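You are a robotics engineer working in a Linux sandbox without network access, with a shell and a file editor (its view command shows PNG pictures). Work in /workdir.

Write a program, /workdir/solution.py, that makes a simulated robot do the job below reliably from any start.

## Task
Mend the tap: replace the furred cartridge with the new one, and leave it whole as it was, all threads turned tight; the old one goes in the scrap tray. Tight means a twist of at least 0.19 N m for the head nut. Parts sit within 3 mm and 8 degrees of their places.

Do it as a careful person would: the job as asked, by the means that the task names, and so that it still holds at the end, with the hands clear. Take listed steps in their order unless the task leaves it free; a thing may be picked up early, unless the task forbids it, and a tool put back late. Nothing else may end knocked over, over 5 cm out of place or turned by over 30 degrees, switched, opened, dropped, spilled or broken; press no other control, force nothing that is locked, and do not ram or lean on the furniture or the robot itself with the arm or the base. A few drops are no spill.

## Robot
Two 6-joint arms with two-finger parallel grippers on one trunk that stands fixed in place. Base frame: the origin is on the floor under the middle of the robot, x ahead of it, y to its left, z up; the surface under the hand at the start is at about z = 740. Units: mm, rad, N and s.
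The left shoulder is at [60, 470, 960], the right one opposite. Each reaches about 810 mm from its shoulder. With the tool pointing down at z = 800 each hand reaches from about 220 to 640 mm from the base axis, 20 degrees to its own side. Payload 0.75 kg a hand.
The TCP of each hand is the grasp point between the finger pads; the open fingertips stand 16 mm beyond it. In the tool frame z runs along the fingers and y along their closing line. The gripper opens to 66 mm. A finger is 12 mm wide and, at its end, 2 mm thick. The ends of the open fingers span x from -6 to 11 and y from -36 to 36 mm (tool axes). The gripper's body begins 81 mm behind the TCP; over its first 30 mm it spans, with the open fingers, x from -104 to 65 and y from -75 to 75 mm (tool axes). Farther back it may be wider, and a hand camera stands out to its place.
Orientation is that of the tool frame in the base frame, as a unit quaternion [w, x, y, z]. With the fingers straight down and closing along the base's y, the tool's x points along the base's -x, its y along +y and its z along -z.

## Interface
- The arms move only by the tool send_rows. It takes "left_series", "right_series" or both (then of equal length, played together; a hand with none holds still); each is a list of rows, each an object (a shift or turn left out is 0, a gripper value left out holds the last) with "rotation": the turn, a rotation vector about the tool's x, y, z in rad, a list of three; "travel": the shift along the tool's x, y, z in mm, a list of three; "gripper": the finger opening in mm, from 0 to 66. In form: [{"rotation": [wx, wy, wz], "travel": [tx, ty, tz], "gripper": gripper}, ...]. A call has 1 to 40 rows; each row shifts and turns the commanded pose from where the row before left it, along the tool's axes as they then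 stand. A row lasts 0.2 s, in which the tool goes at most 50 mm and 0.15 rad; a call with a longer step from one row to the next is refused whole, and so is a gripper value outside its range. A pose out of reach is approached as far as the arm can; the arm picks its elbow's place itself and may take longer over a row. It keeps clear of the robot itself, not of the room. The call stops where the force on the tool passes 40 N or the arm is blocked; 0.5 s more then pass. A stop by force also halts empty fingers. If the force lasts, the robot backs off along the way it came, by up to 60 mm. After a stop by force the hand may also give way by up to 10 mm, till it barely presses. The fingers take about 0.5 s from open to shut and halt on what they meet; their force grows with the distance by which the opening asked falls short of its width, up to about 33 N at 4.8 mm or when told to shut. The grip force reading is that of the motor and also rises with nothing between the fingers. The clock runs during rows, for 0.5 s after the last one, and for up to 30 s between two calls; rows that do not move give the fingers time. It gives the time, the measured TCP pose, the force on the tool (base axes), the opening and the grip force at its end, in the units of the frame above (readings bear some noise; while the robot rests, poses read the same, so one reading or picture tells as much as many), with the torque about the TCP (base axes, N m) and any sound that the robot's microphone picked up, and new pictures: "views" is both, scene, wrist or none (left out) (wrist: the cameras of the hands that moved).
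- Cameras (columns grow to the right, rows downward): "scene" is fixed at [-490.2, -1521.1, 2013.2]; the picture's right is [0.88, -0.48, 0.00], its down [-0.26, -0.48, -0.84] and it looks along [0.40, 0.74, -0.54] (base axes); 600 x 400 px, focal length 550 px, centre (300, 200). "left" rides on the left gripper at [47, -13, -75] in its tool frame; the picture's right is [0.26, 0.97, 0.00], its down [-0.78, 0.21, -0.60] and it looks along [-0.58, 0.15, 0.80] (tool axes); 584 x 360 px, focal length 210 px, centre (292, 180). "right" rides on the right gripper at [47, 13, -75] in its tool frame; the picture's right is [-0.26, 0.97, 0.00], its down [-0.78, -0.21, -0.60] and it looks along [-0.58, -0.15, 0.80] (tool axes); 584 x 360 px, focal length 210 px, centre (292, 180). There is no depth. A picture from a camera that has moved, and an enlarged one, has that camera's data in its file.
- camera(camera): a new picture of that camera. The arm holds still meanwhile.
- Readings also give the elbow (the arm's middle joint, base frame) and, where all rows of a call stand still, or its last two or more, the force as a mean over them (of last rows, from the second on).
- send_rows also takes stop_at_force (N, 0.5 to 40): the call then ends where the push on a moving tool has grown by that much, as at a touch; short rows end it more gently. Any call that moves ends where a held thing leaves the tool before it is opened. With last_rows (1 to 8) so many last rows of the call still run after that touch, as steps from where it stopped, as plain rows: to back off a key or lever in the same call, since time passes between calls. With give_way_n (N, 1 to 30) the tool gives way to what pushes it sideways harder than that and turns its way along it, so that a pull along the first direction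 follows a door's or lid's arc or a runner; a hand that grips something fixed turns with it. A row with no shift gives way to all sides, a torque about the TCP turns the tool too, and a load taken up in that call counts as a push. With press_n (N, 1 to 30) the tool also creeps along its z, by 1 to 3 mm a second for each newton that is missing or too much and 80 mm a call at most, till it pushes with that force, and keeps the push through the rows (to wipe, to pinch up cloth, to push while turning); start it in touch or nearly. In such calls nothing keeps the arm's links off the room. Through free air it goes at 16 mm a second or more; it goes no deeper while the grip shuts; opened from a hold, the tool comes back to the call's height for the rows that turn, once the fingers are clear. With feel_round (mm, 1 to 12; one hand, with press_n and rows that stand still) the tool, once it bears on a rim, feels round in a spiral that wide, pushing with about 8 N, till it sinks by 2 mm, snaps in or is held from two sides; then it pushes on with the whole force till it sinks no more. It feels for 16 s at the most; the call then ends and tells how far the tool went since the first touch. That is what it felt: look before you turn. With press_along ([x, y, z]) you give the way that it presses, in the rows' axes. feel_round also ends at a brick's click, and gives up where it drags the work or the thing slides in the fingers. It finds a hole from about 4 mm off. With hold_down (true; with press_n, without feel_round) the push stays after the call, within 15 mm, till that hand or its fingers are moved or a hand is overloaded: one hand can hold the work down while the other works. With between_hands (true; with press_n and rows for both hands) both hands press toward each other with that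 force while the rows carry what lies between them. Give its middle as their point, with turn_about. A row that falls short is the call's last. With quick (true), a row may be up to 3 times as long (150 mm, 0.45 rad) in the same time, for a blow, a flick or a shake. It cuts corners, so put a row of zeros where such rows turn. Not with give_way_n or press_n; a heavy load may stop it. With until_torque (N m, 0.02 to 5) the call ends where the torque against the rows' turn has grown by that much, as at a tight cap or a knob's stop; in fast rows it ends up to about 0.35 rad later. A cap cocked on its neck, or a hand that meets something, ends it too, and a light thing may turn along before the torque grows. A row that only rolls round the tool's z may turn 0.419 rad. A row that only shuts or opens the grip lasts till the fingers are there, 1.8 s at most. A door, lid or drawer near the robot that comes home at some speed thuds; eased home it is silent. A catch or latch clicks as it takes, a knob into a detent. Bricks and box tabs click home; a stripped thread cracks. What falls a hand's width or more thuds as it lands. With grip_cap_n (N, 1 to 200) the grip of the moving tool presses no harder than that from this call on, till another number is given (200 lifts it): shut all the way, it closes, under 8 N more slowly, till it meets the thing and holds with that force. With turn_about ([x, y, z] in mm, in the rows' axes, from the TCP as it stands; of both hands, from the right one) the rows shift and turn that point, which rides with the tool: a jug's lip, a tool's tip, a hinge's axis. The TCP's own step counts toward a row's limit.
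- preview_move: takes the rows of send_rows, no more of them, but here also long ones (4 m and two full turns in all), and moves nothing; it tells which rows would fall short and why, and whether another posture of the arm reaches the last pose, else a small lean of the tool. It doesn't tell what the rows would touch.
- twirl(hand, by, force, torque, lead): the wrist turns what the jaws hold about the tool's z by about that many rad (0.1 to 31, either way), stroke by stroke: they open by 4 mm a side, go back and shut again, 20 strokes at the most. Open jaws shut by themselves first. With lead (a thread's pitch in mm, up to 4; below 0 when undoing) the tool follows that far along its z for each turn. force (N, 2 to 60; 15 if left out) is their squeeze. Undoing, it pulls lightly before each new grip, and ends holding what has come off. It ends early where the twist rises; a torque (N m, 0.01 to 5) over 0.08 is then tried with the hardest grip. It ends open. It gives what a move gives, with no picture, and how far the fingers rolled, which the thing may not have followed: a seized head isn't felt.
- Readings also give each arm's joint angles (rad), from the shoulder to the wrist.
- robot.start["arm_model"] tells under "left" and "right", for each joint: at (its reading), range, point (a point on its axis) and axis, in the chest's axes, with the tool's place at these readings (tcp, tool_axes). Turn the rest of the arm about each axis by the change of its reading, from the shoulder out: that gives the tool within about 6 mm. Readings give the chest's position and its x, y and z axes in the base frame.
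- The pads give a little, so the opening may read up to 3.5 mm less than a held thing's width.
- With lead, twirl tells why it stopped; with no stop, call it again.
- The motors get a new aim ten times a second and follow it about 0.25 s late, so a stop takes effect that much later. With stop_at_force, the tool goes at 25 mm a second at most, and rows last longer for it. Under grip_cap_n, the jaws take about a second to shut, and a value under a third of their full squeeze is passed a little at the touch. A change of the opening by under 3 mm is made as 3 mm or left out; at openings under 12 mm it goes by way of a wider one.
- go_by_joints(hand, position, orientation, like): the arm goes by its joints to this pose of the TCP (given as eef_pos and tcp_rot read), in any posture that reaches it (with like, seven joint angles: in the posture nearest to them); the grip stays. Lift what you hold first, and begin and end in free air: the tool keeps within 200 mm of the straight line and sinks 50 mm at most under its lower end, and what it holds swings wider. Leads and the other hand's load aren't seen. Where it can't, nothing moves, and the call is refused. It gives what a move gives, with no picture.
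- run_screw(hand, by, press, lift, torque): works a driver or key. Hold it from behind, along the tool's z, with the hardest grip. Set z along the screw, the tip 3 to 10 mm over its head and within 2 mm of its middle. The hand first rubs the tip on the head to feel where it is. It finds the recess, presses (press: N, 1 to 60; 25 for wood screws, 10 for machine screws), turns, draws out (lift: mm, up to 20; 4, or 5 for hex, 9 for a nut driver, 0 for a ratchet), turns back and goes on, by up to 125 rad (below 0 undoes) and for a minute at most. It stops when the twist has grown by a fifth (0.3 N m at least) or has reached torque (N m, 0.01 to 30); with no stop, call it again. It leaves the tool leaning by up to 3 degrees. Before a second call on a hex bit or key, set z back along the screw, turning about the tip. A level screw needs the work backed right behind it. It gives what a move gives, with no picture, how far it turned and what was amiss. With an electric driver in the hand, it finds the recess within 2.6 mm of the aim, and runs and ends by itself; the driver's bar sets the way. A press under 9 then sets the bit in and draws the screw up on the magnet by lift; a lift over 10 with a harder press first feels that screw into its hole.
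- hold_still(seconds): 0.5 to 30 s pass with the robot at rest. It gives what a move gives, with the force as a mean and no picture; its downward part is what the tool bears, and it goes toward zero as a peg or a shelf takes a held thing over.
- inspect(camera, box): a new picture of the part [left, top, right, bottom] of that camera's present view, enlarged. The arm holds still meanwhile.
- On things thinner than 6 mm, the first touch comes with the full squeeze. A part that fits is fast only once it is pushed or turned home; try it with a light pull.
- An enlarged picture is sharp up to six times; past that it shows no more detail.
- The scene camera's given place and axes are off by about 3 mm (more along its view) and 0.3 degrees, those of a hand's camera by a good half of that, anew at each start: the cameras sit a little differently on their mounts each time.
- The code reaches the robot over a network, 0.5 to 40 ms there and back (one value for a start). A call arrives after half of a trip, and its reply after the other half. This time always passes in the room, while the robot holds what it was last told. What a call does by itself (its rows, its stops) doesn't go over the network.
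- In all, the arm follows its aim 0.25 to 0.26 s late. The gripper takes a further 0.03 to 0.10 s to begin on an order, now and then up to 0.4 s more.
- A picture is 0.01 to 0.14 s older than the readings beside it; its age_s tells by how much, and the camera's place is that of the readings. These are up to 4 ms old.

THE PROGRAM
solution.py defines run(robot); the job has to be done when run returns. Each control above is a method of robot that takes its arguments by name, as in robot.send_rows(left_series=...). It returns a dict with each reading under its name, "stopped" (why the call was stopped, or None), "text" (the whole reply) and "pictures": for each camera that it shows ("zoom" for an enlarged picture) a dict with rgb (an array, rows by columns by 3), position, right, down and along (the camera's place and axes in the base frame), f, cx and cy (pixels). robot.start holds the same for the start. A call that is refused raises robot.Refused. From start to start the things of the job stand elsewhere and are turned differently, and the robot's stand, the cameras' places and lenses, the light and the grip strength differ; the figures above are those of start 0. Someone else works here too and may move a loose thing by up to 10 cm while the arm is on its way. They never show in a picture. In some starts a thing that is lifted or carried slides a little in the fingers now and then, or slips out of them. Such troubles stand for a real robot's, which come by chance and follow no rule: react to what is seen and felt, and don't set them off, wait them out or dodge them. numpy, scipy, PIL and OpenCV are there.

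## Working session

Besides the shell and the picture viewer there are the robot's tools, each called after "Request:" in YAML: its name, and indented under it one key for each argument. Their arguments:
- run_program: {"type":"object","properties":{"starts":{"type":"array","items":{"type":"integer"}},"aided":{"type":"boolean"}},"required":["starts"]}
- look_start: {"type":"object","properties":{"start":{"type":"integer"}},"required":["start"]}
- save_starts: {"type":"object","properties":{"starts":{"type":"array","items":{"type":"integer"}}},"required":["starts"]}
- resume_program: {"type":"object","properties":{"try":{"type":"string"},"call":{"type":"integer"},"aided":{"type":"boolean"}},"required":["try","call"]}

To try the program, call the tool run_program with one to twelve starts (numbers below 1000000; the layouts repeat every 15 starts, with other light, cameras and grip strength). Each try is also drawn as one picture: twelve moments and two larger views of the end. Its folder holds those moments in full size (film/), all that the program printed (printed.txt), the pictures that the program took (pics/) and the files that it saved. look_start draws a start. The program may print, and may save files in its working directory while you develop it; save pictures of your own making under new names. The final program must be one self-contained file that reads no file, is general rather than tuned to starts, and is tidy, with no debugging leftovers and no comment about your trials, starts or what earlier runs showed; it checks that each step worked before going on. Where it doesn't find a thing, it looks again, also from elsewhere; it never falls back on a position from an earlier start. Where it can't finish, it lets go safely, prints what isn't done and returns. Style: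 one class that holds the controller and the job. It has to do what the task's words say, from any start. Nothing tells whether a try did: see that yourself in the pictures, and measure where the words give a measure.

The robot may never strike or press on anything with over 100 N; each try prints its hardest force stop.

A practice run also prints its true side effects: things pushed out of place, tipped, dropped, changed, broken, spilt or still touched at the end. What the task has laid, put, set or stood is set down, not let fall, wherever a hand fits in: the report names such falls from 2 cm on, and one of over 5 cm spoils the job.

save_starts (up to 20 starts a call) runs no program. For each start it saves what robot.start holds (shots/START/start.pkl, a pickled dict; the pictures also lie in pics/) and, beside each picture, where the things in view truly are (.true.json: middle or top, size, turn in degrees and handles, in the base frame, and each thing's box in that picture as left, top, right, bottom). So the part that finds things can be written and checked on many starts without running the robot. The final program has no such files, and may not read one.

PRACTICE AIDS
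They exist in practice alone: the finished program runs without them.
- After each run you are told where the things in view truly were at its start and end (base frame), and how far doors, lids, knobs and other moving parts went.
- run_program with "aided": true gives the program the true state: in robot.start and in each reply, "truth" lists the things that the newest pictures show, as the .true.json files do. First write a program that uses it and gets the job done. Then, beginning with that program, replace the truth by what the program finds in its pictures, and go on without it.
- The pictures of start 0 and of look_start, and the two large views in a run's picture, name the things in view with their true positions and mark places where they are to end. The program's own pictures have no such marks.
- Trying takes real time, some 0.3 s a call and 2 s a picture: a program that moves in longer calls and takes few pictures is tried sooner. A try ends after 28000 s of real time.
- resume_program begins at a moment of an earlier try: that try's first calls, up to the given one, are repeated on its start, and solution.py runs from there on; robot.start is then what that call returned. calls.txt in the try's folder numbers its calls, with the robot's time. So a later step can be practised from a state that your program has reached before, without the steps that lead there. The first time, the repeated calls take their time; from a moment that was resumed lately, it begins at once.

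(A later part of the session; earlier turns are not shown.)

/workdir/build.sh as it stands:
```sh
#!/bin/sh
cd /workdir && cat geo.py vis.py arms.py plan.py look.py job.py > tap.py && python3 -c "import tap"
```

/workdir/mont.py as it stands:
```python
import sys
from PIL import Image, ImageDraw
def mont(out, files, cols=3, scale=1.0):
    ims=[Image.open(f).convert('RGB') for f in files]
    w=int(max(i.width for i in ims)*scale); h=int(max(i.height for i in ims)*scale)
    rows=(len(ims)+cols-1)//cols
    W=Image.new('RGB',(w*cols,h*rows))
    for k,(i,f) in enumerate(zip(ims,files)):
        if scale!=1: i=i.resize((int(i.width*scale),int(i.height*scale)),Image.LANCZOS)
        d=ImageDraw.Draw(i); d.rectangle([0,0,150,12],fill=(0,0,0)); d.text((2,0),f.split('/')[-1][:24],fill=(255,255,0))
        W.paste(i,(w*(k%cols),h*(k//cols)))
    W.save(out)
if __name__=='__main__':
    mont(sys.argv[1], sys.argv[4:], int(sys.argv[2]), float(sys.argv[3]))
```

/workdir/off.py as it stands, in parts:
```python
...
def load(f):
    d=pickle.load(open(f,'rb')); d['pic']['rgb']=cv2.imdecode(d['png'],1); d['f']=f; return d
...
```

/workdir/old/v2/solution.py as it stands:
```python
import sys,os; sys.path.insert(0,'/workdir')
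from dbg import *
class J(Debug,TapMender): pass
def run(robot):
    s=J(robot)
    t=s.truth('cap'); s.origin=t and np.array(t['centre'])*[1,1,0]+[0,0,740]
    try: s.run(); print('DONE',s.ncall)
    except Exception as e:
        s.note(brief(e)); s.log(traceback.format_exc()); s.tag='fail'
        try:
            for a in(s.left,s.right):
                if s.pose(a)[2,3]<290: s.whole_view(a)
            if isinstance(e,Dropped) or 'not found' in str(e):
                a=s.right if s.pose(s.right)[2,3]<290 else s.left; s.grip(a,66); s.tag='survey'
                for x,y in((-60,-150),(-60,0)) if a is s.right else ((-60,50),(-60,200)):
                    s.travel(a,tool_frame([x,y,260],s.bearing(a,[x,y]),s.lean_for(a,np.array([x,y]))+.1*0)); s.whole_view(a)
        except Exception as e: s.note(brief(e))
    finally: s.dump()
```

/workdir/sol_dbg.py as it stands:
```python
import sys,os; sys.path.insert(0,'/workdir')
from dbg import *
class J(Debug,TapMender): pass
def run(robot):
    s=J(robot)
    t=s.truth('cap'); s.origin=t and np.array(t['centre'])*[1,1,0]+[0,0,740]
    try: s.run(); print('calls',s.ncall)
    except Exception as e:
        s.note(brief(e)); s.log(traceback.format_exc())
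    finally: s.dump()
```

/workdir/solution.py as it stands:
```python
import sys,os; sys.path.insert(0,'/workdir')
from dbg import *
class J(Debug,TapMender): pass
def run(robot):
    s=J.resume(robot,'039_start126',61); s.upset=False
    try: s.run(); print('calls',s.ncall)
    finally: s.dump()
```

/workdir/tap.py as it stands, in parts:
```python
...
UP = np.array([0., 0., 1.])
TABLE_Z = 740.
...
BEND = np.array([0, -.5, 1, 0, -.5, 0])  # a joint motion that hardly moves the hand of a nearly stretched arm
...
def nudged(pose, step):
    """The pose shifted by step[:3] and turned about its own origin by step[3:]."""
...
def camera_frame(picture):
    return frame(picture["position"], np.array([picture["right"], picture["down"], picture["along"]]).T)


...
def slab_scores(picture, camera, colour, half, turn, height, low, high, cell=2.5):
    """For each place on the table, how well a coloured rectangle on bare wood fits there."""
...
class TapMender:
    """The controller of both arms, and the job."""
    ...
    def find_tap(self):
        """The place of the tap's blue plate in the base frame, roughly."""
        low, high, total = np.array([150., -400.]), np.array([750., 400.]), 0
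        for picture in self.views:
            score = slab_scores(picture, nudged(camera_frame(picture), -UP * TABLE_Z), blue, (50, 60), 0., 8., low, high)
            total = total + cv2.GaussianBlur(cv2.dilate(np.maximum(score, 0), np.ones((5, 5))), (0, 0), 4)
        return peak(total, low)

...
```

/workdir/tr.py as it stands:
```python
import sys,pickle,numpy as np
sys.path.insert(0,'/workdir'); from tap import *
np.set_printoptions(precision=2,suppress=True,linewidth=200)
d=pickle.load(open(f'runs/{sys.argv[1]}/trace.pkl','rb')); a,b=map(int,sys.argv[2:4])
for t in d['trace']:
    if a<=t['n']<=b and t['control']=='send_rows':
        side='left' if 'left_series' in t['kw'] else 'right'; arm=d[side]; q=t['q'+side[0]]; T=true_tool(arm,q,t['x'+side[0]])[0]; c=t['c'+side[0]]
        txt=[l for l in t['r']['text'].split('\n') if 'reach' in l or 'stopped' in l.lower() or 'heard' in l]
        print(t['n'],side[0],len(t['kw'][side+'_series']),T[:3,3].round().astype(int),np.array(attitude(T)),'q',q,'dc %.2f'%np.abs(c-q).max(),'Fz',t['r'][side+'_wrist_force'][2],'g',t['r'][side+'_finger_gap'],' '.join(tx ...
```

Request:
save_starts:
  starts: [5000,5001,5002,5003,5004,5005,5006,5007,5008,5009,5010,5011,5012,5013,5014,5015,5016,5017,5018,5019]

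```text
shots/5000: start.pkl, pics/000_scene.true.json, pics/000_right.true.json, pics/000_left.true.json
shots/5001: start.pkl, pics/000_scene.true.json, pics/000_right.true.json, pics/000_left.true.json
shots/5002: start.pkl, pics/000_scene.true.json, pics/000_right.true.json, pics/000_left.true.json
shots/5003: start.pkl, pics/000_scene.true.json, pics/000_right.true.json, pics/000_left.true.json
shots/5004: start.pkl, pics/000_scene.true.json, pics/000_right.true.json, pics/000_left.true.json
shots/5005: start.pkl, pics/000_scene.true.json, pics/000_right.true.json, pics/000_left.true.json
shots/5006: start.pkl, pics/000_scene.true.json, pics/000_right.true.json, pics/000_left.true.json
shots/5007: start.pkl, pics/000_scene.true.json, pics/000_right.true.json, pics/000_left.true.json
shots/5008: start.pkl, pics/000_scene.true.json, pics/000_right.true.json, pics/000_left.true.json
shots/5009: start.pkl, pics/000_scene.true.json, pics/000_right.true.json, pics/000_left.true.json
shots/5010: start.pkl, pics/000_scene.true.json, pics/000_right.true.json, pics/000_left.true.json
shots/5011: start.pkl, pics/000_scene.true.json, pics/000_right.true.json, pics/000_left.true.json
shots/5012: start.pkl, pics/000_scene.true.json, pics/000_right.true.json, pics/000_left.true.json
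shots/5013: start.pkl, pics/000_scene.true.json, pics/000_right.true.json, pics/000_left.true.json
shots/5014: start.pkl, pics/000_scene.true.json, pics/000_right.true.json, pics/000_left.true.json
shots/5015: start.pkl, pics/000_scene.true.json, pics/000_right.true.json, pics/000_left.true.json
shots/5016: start.pkl, pics/000_scene.true.json, pics/000_right.true.json, pics/000_left.true.json
shots/5017: start.pkl, pics/000_scene.true.json, pics/000_right.true.json, pics/000_left.true.json
shots/5018: start.pkl, pics/000_scene.true.json, pics/000_right.true.json, pics/000_left.true.json
shots/5019: start.pkl, pics/000_scene.true.json, pics/000_right.true.json, pics/000_left.true.json
```

```bash
cd /workdir && ./build.sh && grep -c "round_nut\|behind_posts\|BEND" tap.py && cat > b14.py <<'E'
import glob,pickle,numpy as np,tap
from tap import *
TAP={0:(396,-90),8:(396,-90),1:(446,-40),6:(446,-40),13:(446,-40),2:(396,10),3:(396,10),4:(396,-40),5:(396,-40),11:(396,-40),7:(446,-90),10:(446,-90),12:(446,-90),14:(446,-90),9:(396,60)}
out=[]
for f in sorted(glob.glob('shots/*/start.pkl')):
    n=int(f.split('/')[1]); s=TapMender(SimpleNamespace(start=pickle.load(open(f,'rb'))))
    low,high=np.array([150.,-400.]),np.array([750.,400.]); total=0
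    for p in s.views:
        sc=slab_scores(p,nudged(camera_frame(p),-UP*TABLE_Z),blue,(50,60),0.,8.,low,high); total=total+cv2.GaussianBlur(cv2.dilate(np.maximum(sc,0),np.ones((5,5))),(0,0),4)
    g=np.indices(total.shape).T*2.5+low; far=np.linalg.norm(g-TAP[n%15],axis=-1).T>70
    out.append((round(float(total[~far].max()/max(total[far].max(),1e-3)),1),n,int(np.linalg.norm(s.find_tap()-TAP[n%15])),round(float(total.max()),2)))
print(len(out),'margin,start,err,peak',sorted(out)[:8],'max err',sorted(o[2] for o in out)[-5:])
E
python3 b14.py
```

```text
7
35 margin,start,err,peak [(1.7, 5018, 17, 0.99), (1.8, 7, 15, 1.15), (1.8, 5011, 25, 1.03), (1.8, 5016, 20, 1.73), (2.0, 1, 18, 1.44), (2.2, 5008, 19, 0.97), (2.3, 14, 8, 1.66), (2.5, 5000, 18, 1.54)] max err [20, 20, 21, 21, 25]
```

```bash
cd /workdir && rm -rf runs/039*/pics && cp sol_dbg.py solution.py
```

```text
(no output)
```

Request:
run_program:
  starts: [126,127,129,130,131,132,133,134,136,141,156,171]
  aided: true

```text
start 126: the program ran to its end; ended at 638 s after 521 calls; force stops 0; side effects: none; picture: runs/042_start126/film.png
truly, at the start (base frame, mm): new cartridge middle [496.0, -175.0, 789.0], turned -90.0 degrees; head nut middle [446.0, -40.0, 871.0], turned -90.0 degrees; push cap middle [446.0, -40.0, 904.0], turned -90.0 degrees; scrap top [481.0, 167.0, 744.0], turned -98.0 degrees; scrap tray middle [481.0, 167.0, 755.0], turned -98.0 degrees; blue connector middle [448.0, -424.0, 748.0], turned -90.0 degrees; blue tube middle [320.0, -460.0, 743.0]; leaflet middle [705.0, -52.0, 873.0], turned -89.0 degrees
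truly, at the end (base frame, mm): head nut middle [446.0, -40.0, 871.0], turned -93.0 degrees; push cap middle [446.0, -40.0, 904.0], turned -94.0 degrees; furred cartridge middle [480.0, 164.0, 789.0], turned -72.0 degrees; scrap top [481.0, 167.0, 744.0], turned -98.0 degrees; blue tube middle [320.0, -460.0, 743.0]; blue connector middle [448.0, -424.0, 748.0], turned -90.0 degrees; blue connector middle [448.0, -496.0, 748.0], turned -90.0 degrees; scrap tray middle [481.0, 167.0, 755.0], turned -98.0 degrees; pink connector middle [448.0, -554.0, 748.0], turned -90.0 degrees
The tap is mended.
calls 521

start 127: the program ran to its end; ended at 622 s after 495 calls; force stops 0; side effects: none; picture: runs/042_start127/film.png
truly, at the start (base frame, mm): new cartridge middle [496.0, -225.0, 789.0], turned -90.0 degrees; head nut middle [446.0, -90.0, 871.0], turned -90.0 degrees; push cap middle [446.0, -90.0, 904.0], turned -90.0 degrees; scrap top [445.0, 129.0, 744.0], turned -94.0 degrees; scrap tray middle [445.0, 129.0, 755.0], turned -94.0 degrees
truly, at the end (base frame, mm): head nut middle [446.0, -90.0, 871.0], turned -40.0 degrees; push cap middle [446.0, -90.0, 904.0], turned -91.0 degrees; furred cartridge middle [444.0, 129.0, 789.0], turned -118.0 degrees; scrap top [445.0, 129.0, 744.0], turned -94.0 degrees; blue tube middle [320.0, -510.0, 743.0]; blue connector middle [448.0, -474.0, 748.0], turned -90.0 degrees; scrap tray middle [445.0, 129.0, 755.0], turned -94.0 degrees; blue connector middle [448.0, -546.0, 748.0], turned -90.0 degrees; pink connector middle [448.0, -604.0, 748.0], turned -90.0 degrees
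The tap is mended.
calls 495

start 129: the program ran to its end; ended at 667 s after 524 calls; force stops 1, the hardest at 40 N; side effects: none; picture: runs/042_start129/film.png
truly, at the start (base frame, mm): new cartridge middle [446.0, -75.0, 789.0], turned -90.0 degrees; head nut middle [396.0, 60.0, 871.0], turned -90.0 degrees; push cap middle [396.0, 60.0, 904.0], turned -90.0 degrees; scrap top [312.0, 262.0, 744.0], turned -90.0 degrees; scrap tray middle [312.0, 262.0, 755.0], turned -90.0 degrees; leaflet middle [617.0, 57.0, 873.0], turned -90.0 degrees; blue connector middle [398.0, -324.0, 748.0], turned -90.0 degrees; blue tube middle [270.0, -360.0, 743.0]
truly, at the end (base frame, mm): head nut middle [396.0, 60.0, 871.0], turned -87.0 degrees; push cap middle [396.0, 60.0, 904.0], turned -87.0 degrees; furred cartridge middle [311.0, 261.0, 789.0], turned -81.0 degrees; scrap top [312.0, 262.0, 744.0], turned -90.0 degrees; blue tube middle [270.0, -360.0, 743.0]; scrap tray middle [312.0, 262.0, 755.0], turned -90.0 degrees; blue connector middle [398.0, -324.0, 748.0], turned -90.0 degrees; blue connector middle [398.0, -396.0, 748.0], turned -90.0 degrees; pink connector middle [398.0, -454.0, 748.0], turned -90.0 degrees
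#127 left arm was stopped (stopped in row 1 (left hand): the  | unscrew>lower>follow
The tap is mended.
calls 524

start 130: the program ran to its end; ended at 702 s after 536 calls; force stops 0; side effects: none; picture: runs/042_start130/film.png
truly, at the start (base frame, mm): new cartridge middle [496.0, -225.0, 789.0], turned -90.0 degrees; head nut middle [446.0, -90.0, 871.0], turned -90.0 degrees; push cap middle [446.0, -90.0, 904.0], turned -90.0 degrees; scrap top [410.0, 117.0, 744.0], turned -112.0 degrees; scrap tray middle [410.0, 117.0, 755.0], turned -112.0 degrees; blue connector middle [448.0, -474.0, 748.0], turned -90.0 degrees; blue tube middle [320.0, -510.0, 743.0]
truly, at the end (base frame, mm): head nut middle [446.0, -90.0, 871.0], turned -55.0 degrees; push cap middle [446.0, -90.0, 904.0], turned -148.0 degrees; furred cartridge middle [413.0, 120.0, 789.0], turned -123.0 degrees; scrap top [410.0, 117.0, 744.0], turned -112.0 degrees; blue tube middle [320.0, -510.0, 743.0]; blue connector middle [448.0, -474.0, 748.0], turned -90.0 degrees; scrap tray middle [410.0, 117.0, 755.0], turned -112.0 degrees; blue connector middle [448.0, -546.0, 748.0], turned -90.0 degrees; pink connector middle [448.0, -604.0, 748.0], turned -90.0 degrees
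#458 at_cap r=0.00 step=[0. 0. 0.] [0. 0. 0.] at [ -73. -196.   18.] ax [ 0.  0. 10.]
#458 cap is not where it was | put_on>fetch>take>visit>locate
#472 FOUND cap [ -83. -279.   19.] [-0. -0. 10.] (array([ -84., -279.,   18.]), 0)
The tap is mended.
calls 536

start 131: the program ran to its end; ended at 675 s after 555 calls; force stops 0; side effects: none; picture: runs/042_start131/film.png
truly, at the start (base frame, mm): new cartridge middle [446.0, -175.0, 789.0], turned -90.0 degrees; head nut middle [396.0, -40.0, 871.0], turned -90.0 degrees; push cap middle [396.0, -40.0, 904.0], turned -90.0 degrees; scrap top [350.0, 154.0, 744.0], turned -100.0 degrees; scrap tray middle [350.0, 154.0, 755.0], turned -100.0 degrees; leaflet middle [621.0, -120.0, 873.0], turned -99.0 degrees; blue connector middle [398.0, -424.0, 748.0], turned -90.0 degrees
truly, at the end (base frame, mm): return spring middle [396.0, -40.0, 896.0], turned -61.0 degrees; head nut middle [396.0, -40.0, 871.0], turned -56.0 degrees; push cap middle [396.0, -40.0, 904.0], turned -79.0 degrees; furred cartridge middle [355.0, 153.0, 789.0], turned -80.0 degrees; scrap top [350.0, 154.0, 744.0], turned -100.0 degrees; blue tube middle [270.0, -460.0, 743.0]; blue connector middle [398.0, -424.0, 748.0], turned -90.0 degrees; scrap tray middle [350.0, 154.0, 755.0], turned -100.0 degrees; blue connector middle [398.0, -496.0, 748.0], turned -90.0 degrees; pink connector middle [398.0, -554.0, 748.0], turned -90.0 degrees
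#48 slide cap 16
The tap is mended.
calls 555

start 132: the program ran to its end; ended at 630 s after 504 calls; force stops 0; side effects: none; picture: runs/042_start132/film.png
truly, at the start (base frame, mm): new cartridge middle [496.0, -225.0, 789.0], turned -90.0 degrees; head nut middle [446.0, -90.0, 871.0], turned -90.0 degrees; push cap middle [446.0, -90.0, 904.0], turned -90.0 degrees; scrap top [498.0, 114.0, 744.0], turned -70.0 degrees; scrap tray middle [498.0, 114.0, 755.0], turned -70.0 degrees; blue connector middle [448.0, -474.0, 748.0], turned -90.0 degrees; blue tube middle [320.0, -510.0, 743.0]
truly, at the end (base frame, mm): head nut middle [446.0, -90.0, 871.0], turned -69.0 degrees; push cap middle [446.0, -90.0, 904.0], turned -92.0 degrees; furred cartridge middle [496.0, 117.0, 789.0], turned -117.0 degrees; scrap top [498.0, 113.0, 744.0], turned -70.0 degrees; blue tube middle [320.0, -510.0, 743.0]; blue connector middle [448.0, -474.0, 748.0], turned -90.0 degrees; blue connector middle [448.0, -546.0, 748.0], turned -90.0 degrees; scrap tray middle [498.0, 113.0, 755.0], turned -70.0 degrees; pink connector middle [448.0, -604.0, 748.0], turned -90.0 degrees
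#151 held_nut r=1.00 step=[  0.3  -0.4 -11. ] [-0.  0.  0.] at [ -2.  -3. 220.] ax [ 0.  0. 10.]
The tap is mended.
calls 504

start 133: the program ran to its end; ended at 613 s after 512 calls; force stops 0; side effects: none; picture: runs/042_start133/film.png
truly, at the start (base frame, mm): new cartridge middle [496.0, -175.0, 789.0], turned -90.0 degrees; head nut middle [446.0, -40.0, 871.0], turned -90.0 degrees; push cap middle [446.0, -40.0, 904.0], turned -90.0 degrees; scrap top [424.0, 118.0, 744.0], turned -88.0 degrees; scrap tray middle [424.0, 118.0, 755.0], turned -88.0 degrees; leaflet middle [668.0, 39.0, 873.0], turned -89.0 degrees; blue connector middle [448.0, -424.0, 748.0], turned -90.0 degrees; blue tube middle [320.0, -460.0, 743.0]
truly, at the end (base frame, mm): head nut middle [446.0, -40.0, 871.0], turned -63.0 degrees; push cap middle [446.0, -40.0, 904.0], turned -93.0 degrees; furred cartridge middle [423.0, 118.0, 789.0], turned -96.0 degrees; scrap top [424.0, 118.0, 744.0], turned -88.0 degrees; blue tube middle [320.0, -460.0, 743.0]; blue connector middle [448.0, -424.0, 748.0], turned -90.0 degrees; blue connector middle [448.0, -496.0, 748.0], turned -90.0 degrees; scrap tray middle [424.0, 118.0, 755.0], turned -88.0 degrees; pink connector middle [448.0, -554.0, 748.0], turned -90.0 degrees
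The tap is mended.
calls 512

start 134: the program ran to its end; ended at 600 s after 475 calls; force stops 0; side effects: none; picture: runs/042_start134/film.png
truly, at the start (base frame, mm): new cartridge middle [496.0, -225.0, 789.0], turned -90.0 degrees; head nut middle [446.0, -90.0, 871.0], turned -90.0 degrees; push cap middle [446.0, -90.0, 904.0], turned -90.0 degrees; scrap top [388.0, 96.0, 744.0], turned -60.0 degrees; scrap tray middle [388.0, 96.0, 755.0], turned -60.0 degrees; leaflet middle [674.0, -120.0, 873.0], turned -91.0 degrees; blue connector middle [448.0, -474.0, 748.0], turned -90.0 degrees; blue tube middle [320.0, -510.0, 743.0]
truly, at the end (base frame, mm): head nut middle [446.0, -90.0, 871.0], turned -44.0 degrees; push cap middle [446.0, -90.0, 904.0], turned -91.0 degrees; furred cartridge middle [388.0, 98.0, 789.0], turned -126.0 degrees; scrap top [388.0, 96.0, 744.0], turned -60.0 degrees; blue tube middle [320.0, -510.0, 743.0]; blue connector middle [448.0, -474.0, 748.0], turned -90.0 degrees; scrap tray middle [388.0, 96.0, 755.0], turned -60.0 degrees; blue connector middle [448.0, -546.0, 748.0], turned -90.0 degrees; pink connector middle [448.0, -604.0, 748.0], turned -90.0 degrees
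The tap is mended.
calls 475

start 136: the program ran to its end; ended at 604 s after 475 calls; force stops 0; side effects: none; picture: runs/042_start136/film.png
truly, at the start (base frame, mm): new cartridge middle [496.0, -175.0, 789.0], turned -90.0 degrees; head nut middle [446.0, -40.0, 871.0], turned -90.0 degrees; push cap middle [446.0, -40.0, 904.0], turned -90.0 degrees; scrap top [401.0, 134.0, 744.0], turned -57.0 degrees; scrap tray middle [401.0, 134.0, 755.0], turned -57.0 degrees; blue connector middle [448.0, -424.0, 748.0], turned -90.0 degrees; blue tube middle [320.0, -460.0, 743.0]; leaflet middle [690.0, -10.0, 873.0], turned -84.0 degrees; blue connector middle [448.0, -496.0, 748.0], turned -90.0 degrees
truly, at the end (base frame, mm): return spring middle [447.0, -39.0, 896.0], turned -69.0 degrees; head nut middle [446.0, -40.0, 871.0], turned -71.0 degrees; push cap middle [446.0, -40.0, 904.0], turned -90.0 degrees; furred cartridge middle [403.0, 134.0, 789.0], turned -109.0 degrees; scrap top [401.0, 134.0, 744.0], turned -57.0 degrees; blue tube middle [320.0, -460.0, 743.0]; blue connector middle [448.0, -424.0, 748.0], turned -90.0 degrees; scrap tray middle [401.0, 134.0, 755.0], turned -57.0 degrees; blue connector middle [448.0, -496.0, 748.0], turned -90.0 degrees; pink connector middle [448.0, -554.0, 748.0], turned -90.0 degrees
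The tap is mended.
calls 475

start 141: the program ran to its end; ended at 627 s after 497 calls; force stops 0; side effects: none; picture: runs/042_start141/film.png
truly, at the start (base frame, mm): new cartridge middle [496.0, -175.0, 789.0], turned -90.0 degrees; head nut middle [446.0, -40.0, 871.0], turned -90.0 degrees; push cap middle [446.0, -40.0, 904.0], turned -90.0 degrees; scrap top [481.0, 167.0, 744.0], turned -98.0 degrees; scrap tray middle [481.0, 167.0, 755.0], turned -98.0 degrees; blue connector middle [448.0, -424.0, 748.0], turned -90.0 degrees; leaflet middle [705.0, -52.0, 873.0], turned -89.0 degrees; blue tube middle [320.0, -460.0, 743.0]
truly, at the end (base frame, mm): head nut middle [446.0, -40.0, 871.0], turned -105.0 degrees; push cap middle [446.0, -40.0, 904.0], turned -95.0 degrees; furred cartridge middle [480.0, 164.0, 789.0], turned -72.0 degrees; scrap top [481.0, 167.0, 744.0], turned -98.0 degrees; blue tube middle [320.0, -460.0, 743.0]; blue connector middle [448.0, -424.0, 748.0], turned -90.0 degrees; blue connector middle [448.0, -496.0, 748.0], turned -90.0 degrees; scrap tray middle [481.0, 167.0, 755.0], turned -98.0 degrees; pink connector middle [448.0, -554.0, 748.0], turned -90.0 degrees
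The tap is mended.
calls 497

start 156: the program ran to its end; ended at 644 s after 525 calls; force stops 0; side effects: none; picture: runs/042_start156/film.png
truly, at the start (base frame, mm): new cartridge middle [496.0, -175.0, 789.0], turned -90.0 degrees; head nut middle [446.0, -40.0, 871.0], turned -90.0 degrees; push cap middle [446.0, -40.0, 904.0], turned -90.0 degrees; scrap top [481.0, 167.0, 744.0], turned -98.0 degrees; scrap tray middle [481.0, 167.0, 755.0], turned -98.0 degrees; blue connector middle [448.0, -424.0, 748.0], turned -90.0 degrees; blue tube middle [320.0, -460.0, 743.0]
truly, at the end (base frame, mm): head nut middle [446.0, -40.0, 871.0], turned -91.0 degrees; push cap middle [446.0, -40.0, 904.0], turned -96.0 degrees; furred cartridge middle [481.0, 167.0, 789.0], turned -86.0 degrees; scrap top [482.0, 167.0, 744.0], turned -98.0 degrees; blue tube middle [320.0, -460.0, 743.0]; blue connector middle [448.0, -424.0, 748.0], turned -90.0 degrees; blue connector middle [448.0, -496.0, 748.0], turned -90.0 degrees; scrap tray middle [482.0, 167.0, 755.0], turned -98.0 degrees; pink connector middle [448.0, -554.0, 748.0], turned -90.0 degrees
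#252 sight l at [ -0.   3. 205.] ok=False good=58 whole=0.40 shift=[-0.  0. -0.] rot=[ 0.  0. -0.]
The tap is mended.
calls 525

start 171: the program ran to its end; ended at 1514 s after 908 calls; force stops 0; side effects: none; picture: runs/042_start171/film.png
truly, at the start (base frame, mm): new cartridge middle [496.0, -175.0, 789.0], turned -90.0 degrees; head nut middle [446.0, -40.0, 871.0], turned -90.0 degrees; push cap middle [446.0, -40.0, 904.0], turned -90.0 degrees; scrap top [481.0, 167.0, 744.0], turned -98.0 degrees; scrap tray middle [481.0, 167.0, 755.0], turned -98.0 degrees; blue connector middle [448.0, -424.0, 748.0], turned -90.0 degrees; blue tube middle [320.0, -460.0, 743.0]; blue connector middle [448.0, -496.0, 748.0], turned -90.0 degrees; leaflet middle [705.0, -52.0, 873.0], turned -89.0 degrees
truly, at the end (base frame, mm): new cartridge middle [446.0, -40.0, 871.0], turned -77.0 degrees; thrust ring middle [446.0, -39.0, 877.0], turned -77.0 degrees; return spring middle [810.0, -347.0, 749.0], turned -80.0 degrees; head nut middle [359.0, -248.0, 761.0], turned -178.0 degrees; push cap middle [374.0, -177.0, 758.0], turned -98.0 degrees; furred cartridge middle [484.0, 164.0, 789.0], turned -72.0 degrees; scrap top [481.0, 167.0, 744.0], turned -98.0 degrees; blue tube middle [320.0, -460.0, 743.0]; blue connector middle [448.0, -424.0, 748.0], turned -90.0 degrees; blue connector middle [448.0, -496.0, 748.0], turned -90.0 degrees; scrap tray middle [481.0, 167.0, 755.0], turned -98.0 degrees; pink connector middle [448.0, -554.0, 748.0], turned -90.0 degrees
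#173 nut slipped out of the fingers | take_off>set_aside>set_down>bring>travel
#185 FOUND nut [ 38. -79.  20.] [-9.  4.  0.] (array([ 36., -81.,  21.]), 90)
#358 spring is not to be seen | search
#543 FOUND nut [ 35. -81.  20.] [-9.  4.  0.] (array([ 36., -81.,  21.]), 90)
#566 nut lay too close to other things | put_on>fetch>take>drag_clear
#599 FOUND nut [  2. -87.  21.] [-10.  -1.  -1.] (array([  2., -94.,  21.]), 90)
#603 at_nut r=0.41 step=[ 9.  -5.1 -1.2] [ 0. -1.  5.] at [ 15. -92.  20.] ax [-10.  -2.  -1.]
#603 nut is not where it was | put_on>fetch>take>visit>locate
#635 FOUND nut [  2. -91.  20.] [-10.  -2.  -0.] (array([  2., -94.,  21.]), 90)
#639 at_nut r=0.00 step=[ 6.2 -8.5 -0.1] [-0.  2. -8.] at [ 12. -99.  20.] ax [-10.  -0.   0.]
#639 nut is not where it was | put_on>fetch>take>visit>locate
#662 FOUND nut [  8. -86.  22.] [10.  2. -0.] (array([  2., -94.,  21.]), 90)
#666 at_nut r=0.36 step=[ 7.6 -5.7  0.6] [-1.  2.  5.] at [ 12. -92.  22.] ax [10.  3. -1.]
#688 nut lay too close to other things | put_on>fetch>take>drag_clear
#710 FOUND nut [  -3. -133.   19.] [-10.  -1.  -1.] (array([  -5., -136.,   21.]), 90)
#814 at_nut r=0.00 step=[ -4.9 -10.6  -0.2] [ 2.  0. 11.] at [ -92. -222.   21.] ax [-2. 10.  0.]
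#814 nut is not where it was | put_on>fetch>set_aside>set_down>visit
#828 FOUND nut [ -88. -207.   20.] [-1. 10.  0.] (array([ -88., -208.,   21.]), 90)
#832 at_nut r=0.00 step=[ -7.8 -14.5   0.5] [3. 0. 1.] at [ -96. -225.   20.] ax [-1. 10.  1.]
#832 nut is not where it was | put_on>fetch>take>visit>locate
#854 FOUND nut [ -88. -208.   20.] [-1. 10.  0.] (array([ -88., -208.,   21.]), 90)
#901 at_nut r=0.00 step=[ -1.2 -12.8   1.1] [ 3. -0. -3.] at [ -88. -224.   23.] ax [ 0. 10.  1.]
#901 nut is not where it was | put_on>fetch>set_aside>set_down>visit
Not done: find the nut; fit the nut; tighten the nut; find the spring; fit the spring; feel the spring; fit the cap.
calls 908
```

```bash
cd /workdir && rm -rf runs/042*/pics; python3 tr.py 042_start129 112 129 0 | cut -c1-130; grep "^#12[0-9] lower" runs/042_start129/log.txt; sed -n '/^#710 /,$p' runs/042_start171/log.txt | grep -v "find_\|sight\|^#[0-9]*       w" | cut -c1-150; cd runs/042_start171/dbg; python3 ../../../mont.py /tmp/m.png 3 .7 0603_at_nut.jpg 0639_at_nut.jpg 0666_at_nut.jpg 0814_at_nut.jpg 0832_at_nut.jpg 0901_at_nut.jpg
```

```text
112 l 1 [  0   0 139] [-2.89  0.  ] q [ 0.87  0.68  1.15  0.07  1.29 -1.93] dc 0.01 Fz 3.3 g 42.7 
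113 l 18 [ -1  -2 141] [1.03 0.  ] q [0.87 0.68 1.15 0.07 1.29 2.  ] dc 0.01 Fz -4.4 g 41.3 
114 l 1 [ -1  -2 141] [1.03 0.  ] q [0.87 0.68 1.15 0.07 1.29 2.  ] dc 0.01 Fz 0.4 g 41.3 
115 l 1 [ -1  -2 141] [1.03 0.  ] q [0.87 0.68 1.15 0.07 1.29 2.  ] dc 0.01 Fz -2.9 g 41.3 
116 l 1 [ -2  -1 141] [1.03 0.  ] q [0.87 0.67 1.15 0.07 1.29 2.  ] dc 0.01 Fz -0.3 g 60.5 
117 l 17 [  0  -2 141] [-2.95 -0.  ] q [ 0.87  0.68  1.15  0.06  1.29 -1.99] dc 0.01 Fz 1.0 g 60.5 
118 l 1 [  1   0 141] [-2.89 -0.  ] q [ 0.87  0.67  1.15  0.06  1.29 -1.93] dc 0.01 Fz 1.1 g 60.5 
119 l 1 [  1   1 141] [-2.88 -0.  ] q [ 0.87  0.67  1.15  0.06  1.29 -1.92] dc 0.01 Fz 0.7 g 60.5 
120 l 1 [  1   0 141] [-2.88 -0.  ] q [ 0.87  0.68  1.15  0.06  1.29 -1.92] dc 0.01 Fz 0.7 g 42.5 
121 l 18 [ -2  -2 142] [1.03 0.  ] q [0.87 0.67 1.15 0.06 1.29 2.  ] dc 0.01 Fz -2.7 g 41.8 
122 l 1 [ -2  -2 142] [1.03 0.  ] q [0.87 0.67 1.15 0.06 1.29 2.  ] dc 0.01 Fz 0.4 g 41.8 
123 l 1 [ -2  -2 142] [1.03 0.  ] q [0.87 0.67 1.15 0.06 1.29 2.  ] dc 0.01 Fz -3.6 g 41.8 
124 l 1 [ -3  -1 144] [1.03 0.01] q [0.87 0.67 1.14 0.06 1.31 2.  ] dc 0.02 Fz -3.8 g 41.8 
125 l 1 [ -3  -1 148] [1.03 0.01] q [0.87 0.67 1.13 0.06 1.33 2.  ] dc 0.02 Fz -5.4 g 41.8 
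126 l 1 [ -3  -1 149] [1.03 0.01] q [0.87 0.67 1.12 0.06 1.33 2.  ] dc 0.02 Fz -6.1 g 41.8 
127 l 1 [ -2  -2 144] [1.02 0.01] q [0.88 0.67 1.14 0.06 1.3  1.99] dc 0.02 Fz -1.5 g 42.0 
128 l 1 [ -2  -3 144] [1.02 0.01] q [0.87 0.67 1.14 0.06 1.3  1.99] dc 0.01 Fz -0.2 g 42.0 
129 l 1 [ -2  -2 142] [1.02 0.  ] q [0.87 0.67 1.14 0.07 1.29 1.99] dc 0.01 Fz -0.7 g 61.9 
#127 lower  -> None
#710 !! FOUND nut [  -3. -133.   19.] [-10.  -1.  -1.] (array([  -5., -136.,   21.]), 90)
#710 ==== put_on nut t=1169
#714 at_nut r=1.19 step=[ 3.6 -0.7 -1. ] [ 0. -2.  1.] at [   4. -133.   19.] ax [-10.  -1.  -1.]
#736 lower 0(-1,0|3) -0(2,3|3) -3(2,3|4) -5(2,3|4) -5(2,3|6) -4(3,4|10) -> -4.4
#746 t=1229 close nut r p=[  -2.5 -133.6   17.3] Fz=0.1 Tz=0.1 gap=41.2 q=[0.8, 0.63, 1.89, -1.22, 0.43, -1.4]
#748 held_nut r=1.53 step=[-1.9  0.6 -3.2] [ 0. -4. -0.] at [ -33. -141.   67.] ax [-10.  -1.  -0.]
#752 held_nut r=1.44 step=[ 0.1 -0.3 -0.4] [ 0. -0. -0.] at [ -88. -211.   57.] ax [-1. 10.  0.]
#759 lower 7(-1,-1|2) 6(3,2|2) 4(3,2|2) 1(3,2|1) -1(2,2|4) -2(2,2|8) -> -2.3
#759 t=1254 let go nut r p=[ -87.4 -209.5   16. ] Fz=7.7 Tz=0.0 gap=40.9 q=[0.83, 0.71, 1.68, -0.44, 1.23, -0.58]
#767 at_nut r=1.22 step=[-0.5 -1.7 -2.6] [-3. -1.  1.] at [ -88. -214.   19.] ax [-1. 10. -1.]
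#770 at_nut r=1.27 step=[ 0.6 -0.6 -0.9] [-2. -0. -0.] at [ -88. -215.   18.] ax [-1. 10. -1.]
#785 lower 1(-0,1|3) -0(0,2|2) -1(1,2|3) -5(0,2|6) -5(1,2|7) -5(1,2|12) -> -4.9
#792 t=1290 close nut r p=[ -88.3 -208.9   15.3] Fz=0.3 Tz=0.03 gap=40.6 q=[0.84, 0.73, 1.67, -0.46, 1.26, -0.59]
#794 held_nut r=1.56 step=[-1.5  0.3 -3.1] [-0. -4.  0.] at [ -92. -182.   70.] ax [-1. 10. -0.]
#798 held_nut r=1.56 step=[-0.1  0.1 -0. ] [ 0. -0. -0.] at [ -87. -211.   56.] ax [-0. 10.  0.]
#806 lower 9(-0,1|2) 7(2,4|1) 5(2,3|2) 1(2,4|2) -1(3,4|2) -1(3,4|10) -> -1.4
#806 t=1310 let go nut r p=[ -86.6 -207.6   15.8] Fz=9.7 Tz=-0.11 gap=40.6 q=[0.83, 0.72, 1.68, -0.44, 1.23, -0.57]
#814 !! at_nut r=0.00 step=[ -4.9 -10.6  -0.2] [ 2.  0. 11.] at [ -92. -222.   21.] ax [-2. 10.  0.]
#814 Trouble: the nut is not where it was in put_on>fetch>set_aside>set_down>visit>locate
#814 ==== recover  t=1328
#819 ==== search nut t=1336
#828 !! FOUND nut [ -88. -207.   20.] [-1. 10.  0.] (array([ -88., -208.,   21.]), 90)
#828 ==== put_on nut t=1346
#832 !! at_nut r=0.00 step=[ -7.8 -14.5   0.5] [3. 0. 1.] at [ -96. -225.   20.] ax [-1. 10.  1.]
#832 Trouble: the nut is not where it was in put_on>fetch>take>visit>locate
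#832 ==== recover  t=1373
#837 ==== search nut t=1381
#854 !! FOUND nut [ -88. -208.   20.] [-1. 10.  0.] (array([ -88., -208.,   21.]), 90)
#854 ==== put_on nut t=1411
#858 at_nut r=1.12 step=[-0.8 -2.5 -1.4] [-7. -0. -0.] at [ -89. -214.   19.] ax [-0. 10. -1.]
#873 lower 1(-0,2|4) -0(2,5|3) -2(2,6|3) -4(2,5|2) -4(2,4|7) -4(2,5|10) -> -4.1
#880 t=1457 close nut r p=[ -89.2 -207.5   18.2] Fz=-0.4 Tz=-0.02 gap=41.2 q=[0.84, 0.73, 1.66, -0.45, 1.28, -0.58]
#882 held_nut r=1.36 step=[-1.6 -0.1 -4.5] [-0. -1.  0.] at [ -91. -181.   69.] ax [-0. 10. -1.]
#886 held_nut r=1.50 step=[-0.1 -0.4 -0.2] [-0. -1.  0.] at [ -85. -212.   57.] ax [-0. 10.  0.]
#893 lower 6(-0,-1|2) 3(-0,-0|2) 2(3,3|2) -0(3,4|3) -1(4,4|7) -2(4,4|11) -> -1.9
#893 t=1477 let go nut r p=[ -87.  -207.9   16.4] Fz=10.8 Tz=-0.2 gap=40.9 q=[0.82, 0.68, 1.72, -0.42, 1.17, -0.59]
#901 !! at_nut r=0.00 step=[ -1.2 -12.8   1.1] [ 3. -0. -3.] at [ -88. -224.   23.] ax [ 0. 10.  1.]
#901 Trouble: the nut is not where it was in put_on>fetch>set_aside>set_down>visit>locate
#901 ==== recover  t=1496
#906 ==== withdraw left t=1504
#906 ==== withdraw right t=1504
```

View /tmp/m.png

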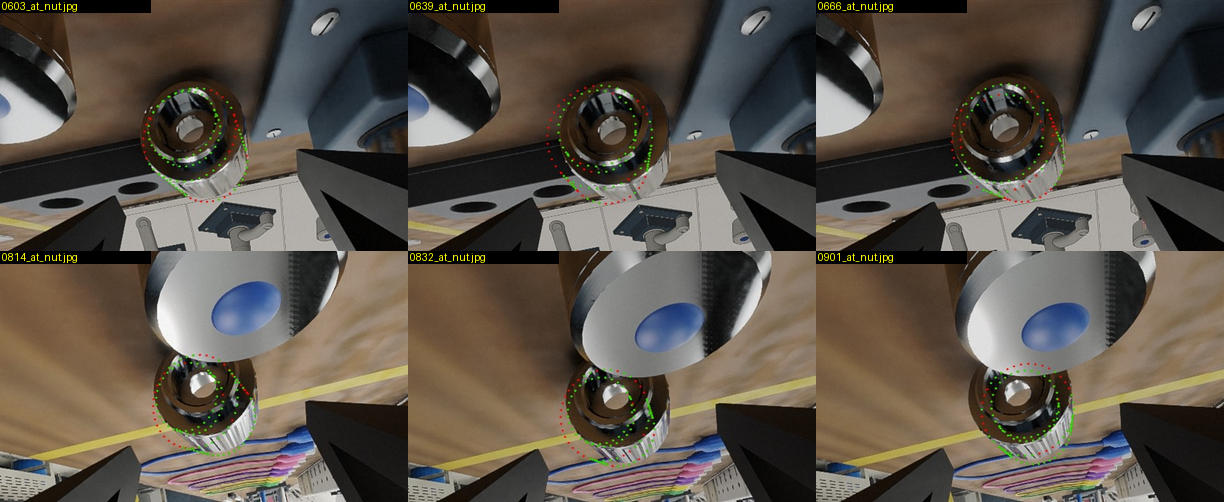

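```bash
cd /workdir; ls; wc -l *.py | tail -40; df -h . | tail -1
```

```text
__pycache__
_t.py
arms.py
b1.pkl
b1.py
b10.py
b11.py
b12.py
b13.py
b14.py
b2.py
b3.py
b4.py
b5.py
b6.py
b7.py
b8.py
b9.py
build.sh
core.py
dbg.py
ed.py
geo.py
job.py
kin.py
lag.py
look.py
mkb1.py
mkstage.py
mont.py
off.py
old
pics
plan.py
runs
ser.py
shots
sol_dbg.py
sol_stage.py
sol_v1.py
solution.py
st.py
stage.json
start0
tap.py
tr.py
vis.py
vt.py
    16 _t.py
   263 arms.py
    22 b1.py
    17 b10.py
    21 b11.py
    13 b12.py
    23 b13.py
    12 b14.py
    32 b2.py
    29 b3.py
    30 b4.py
    22 b5.py
    28 b6.py
    26 b7.py
    18 b8.py
    19 b9.py
   493 core.py
   108 dbg.py
     8 ed.py
   205 geo.py
   396 job.py
    56 kin.py
    23 lag.py
   289 look.py
    19 mkb1.py
     4 mkstage.py
    14 mont.py
    30 off.py
   190 plan.py
     9 ser.py
    10 sol_dbg.py
    66 sol_stage.py
    37 sol_v1.py
    10 solution.py
    10 st.py
  1664 tap.py
     9 tr.py
   321 vis.py
    19 vt.py
  4581 total
/dev/vda        252G  7.5G   74G  10% /
```

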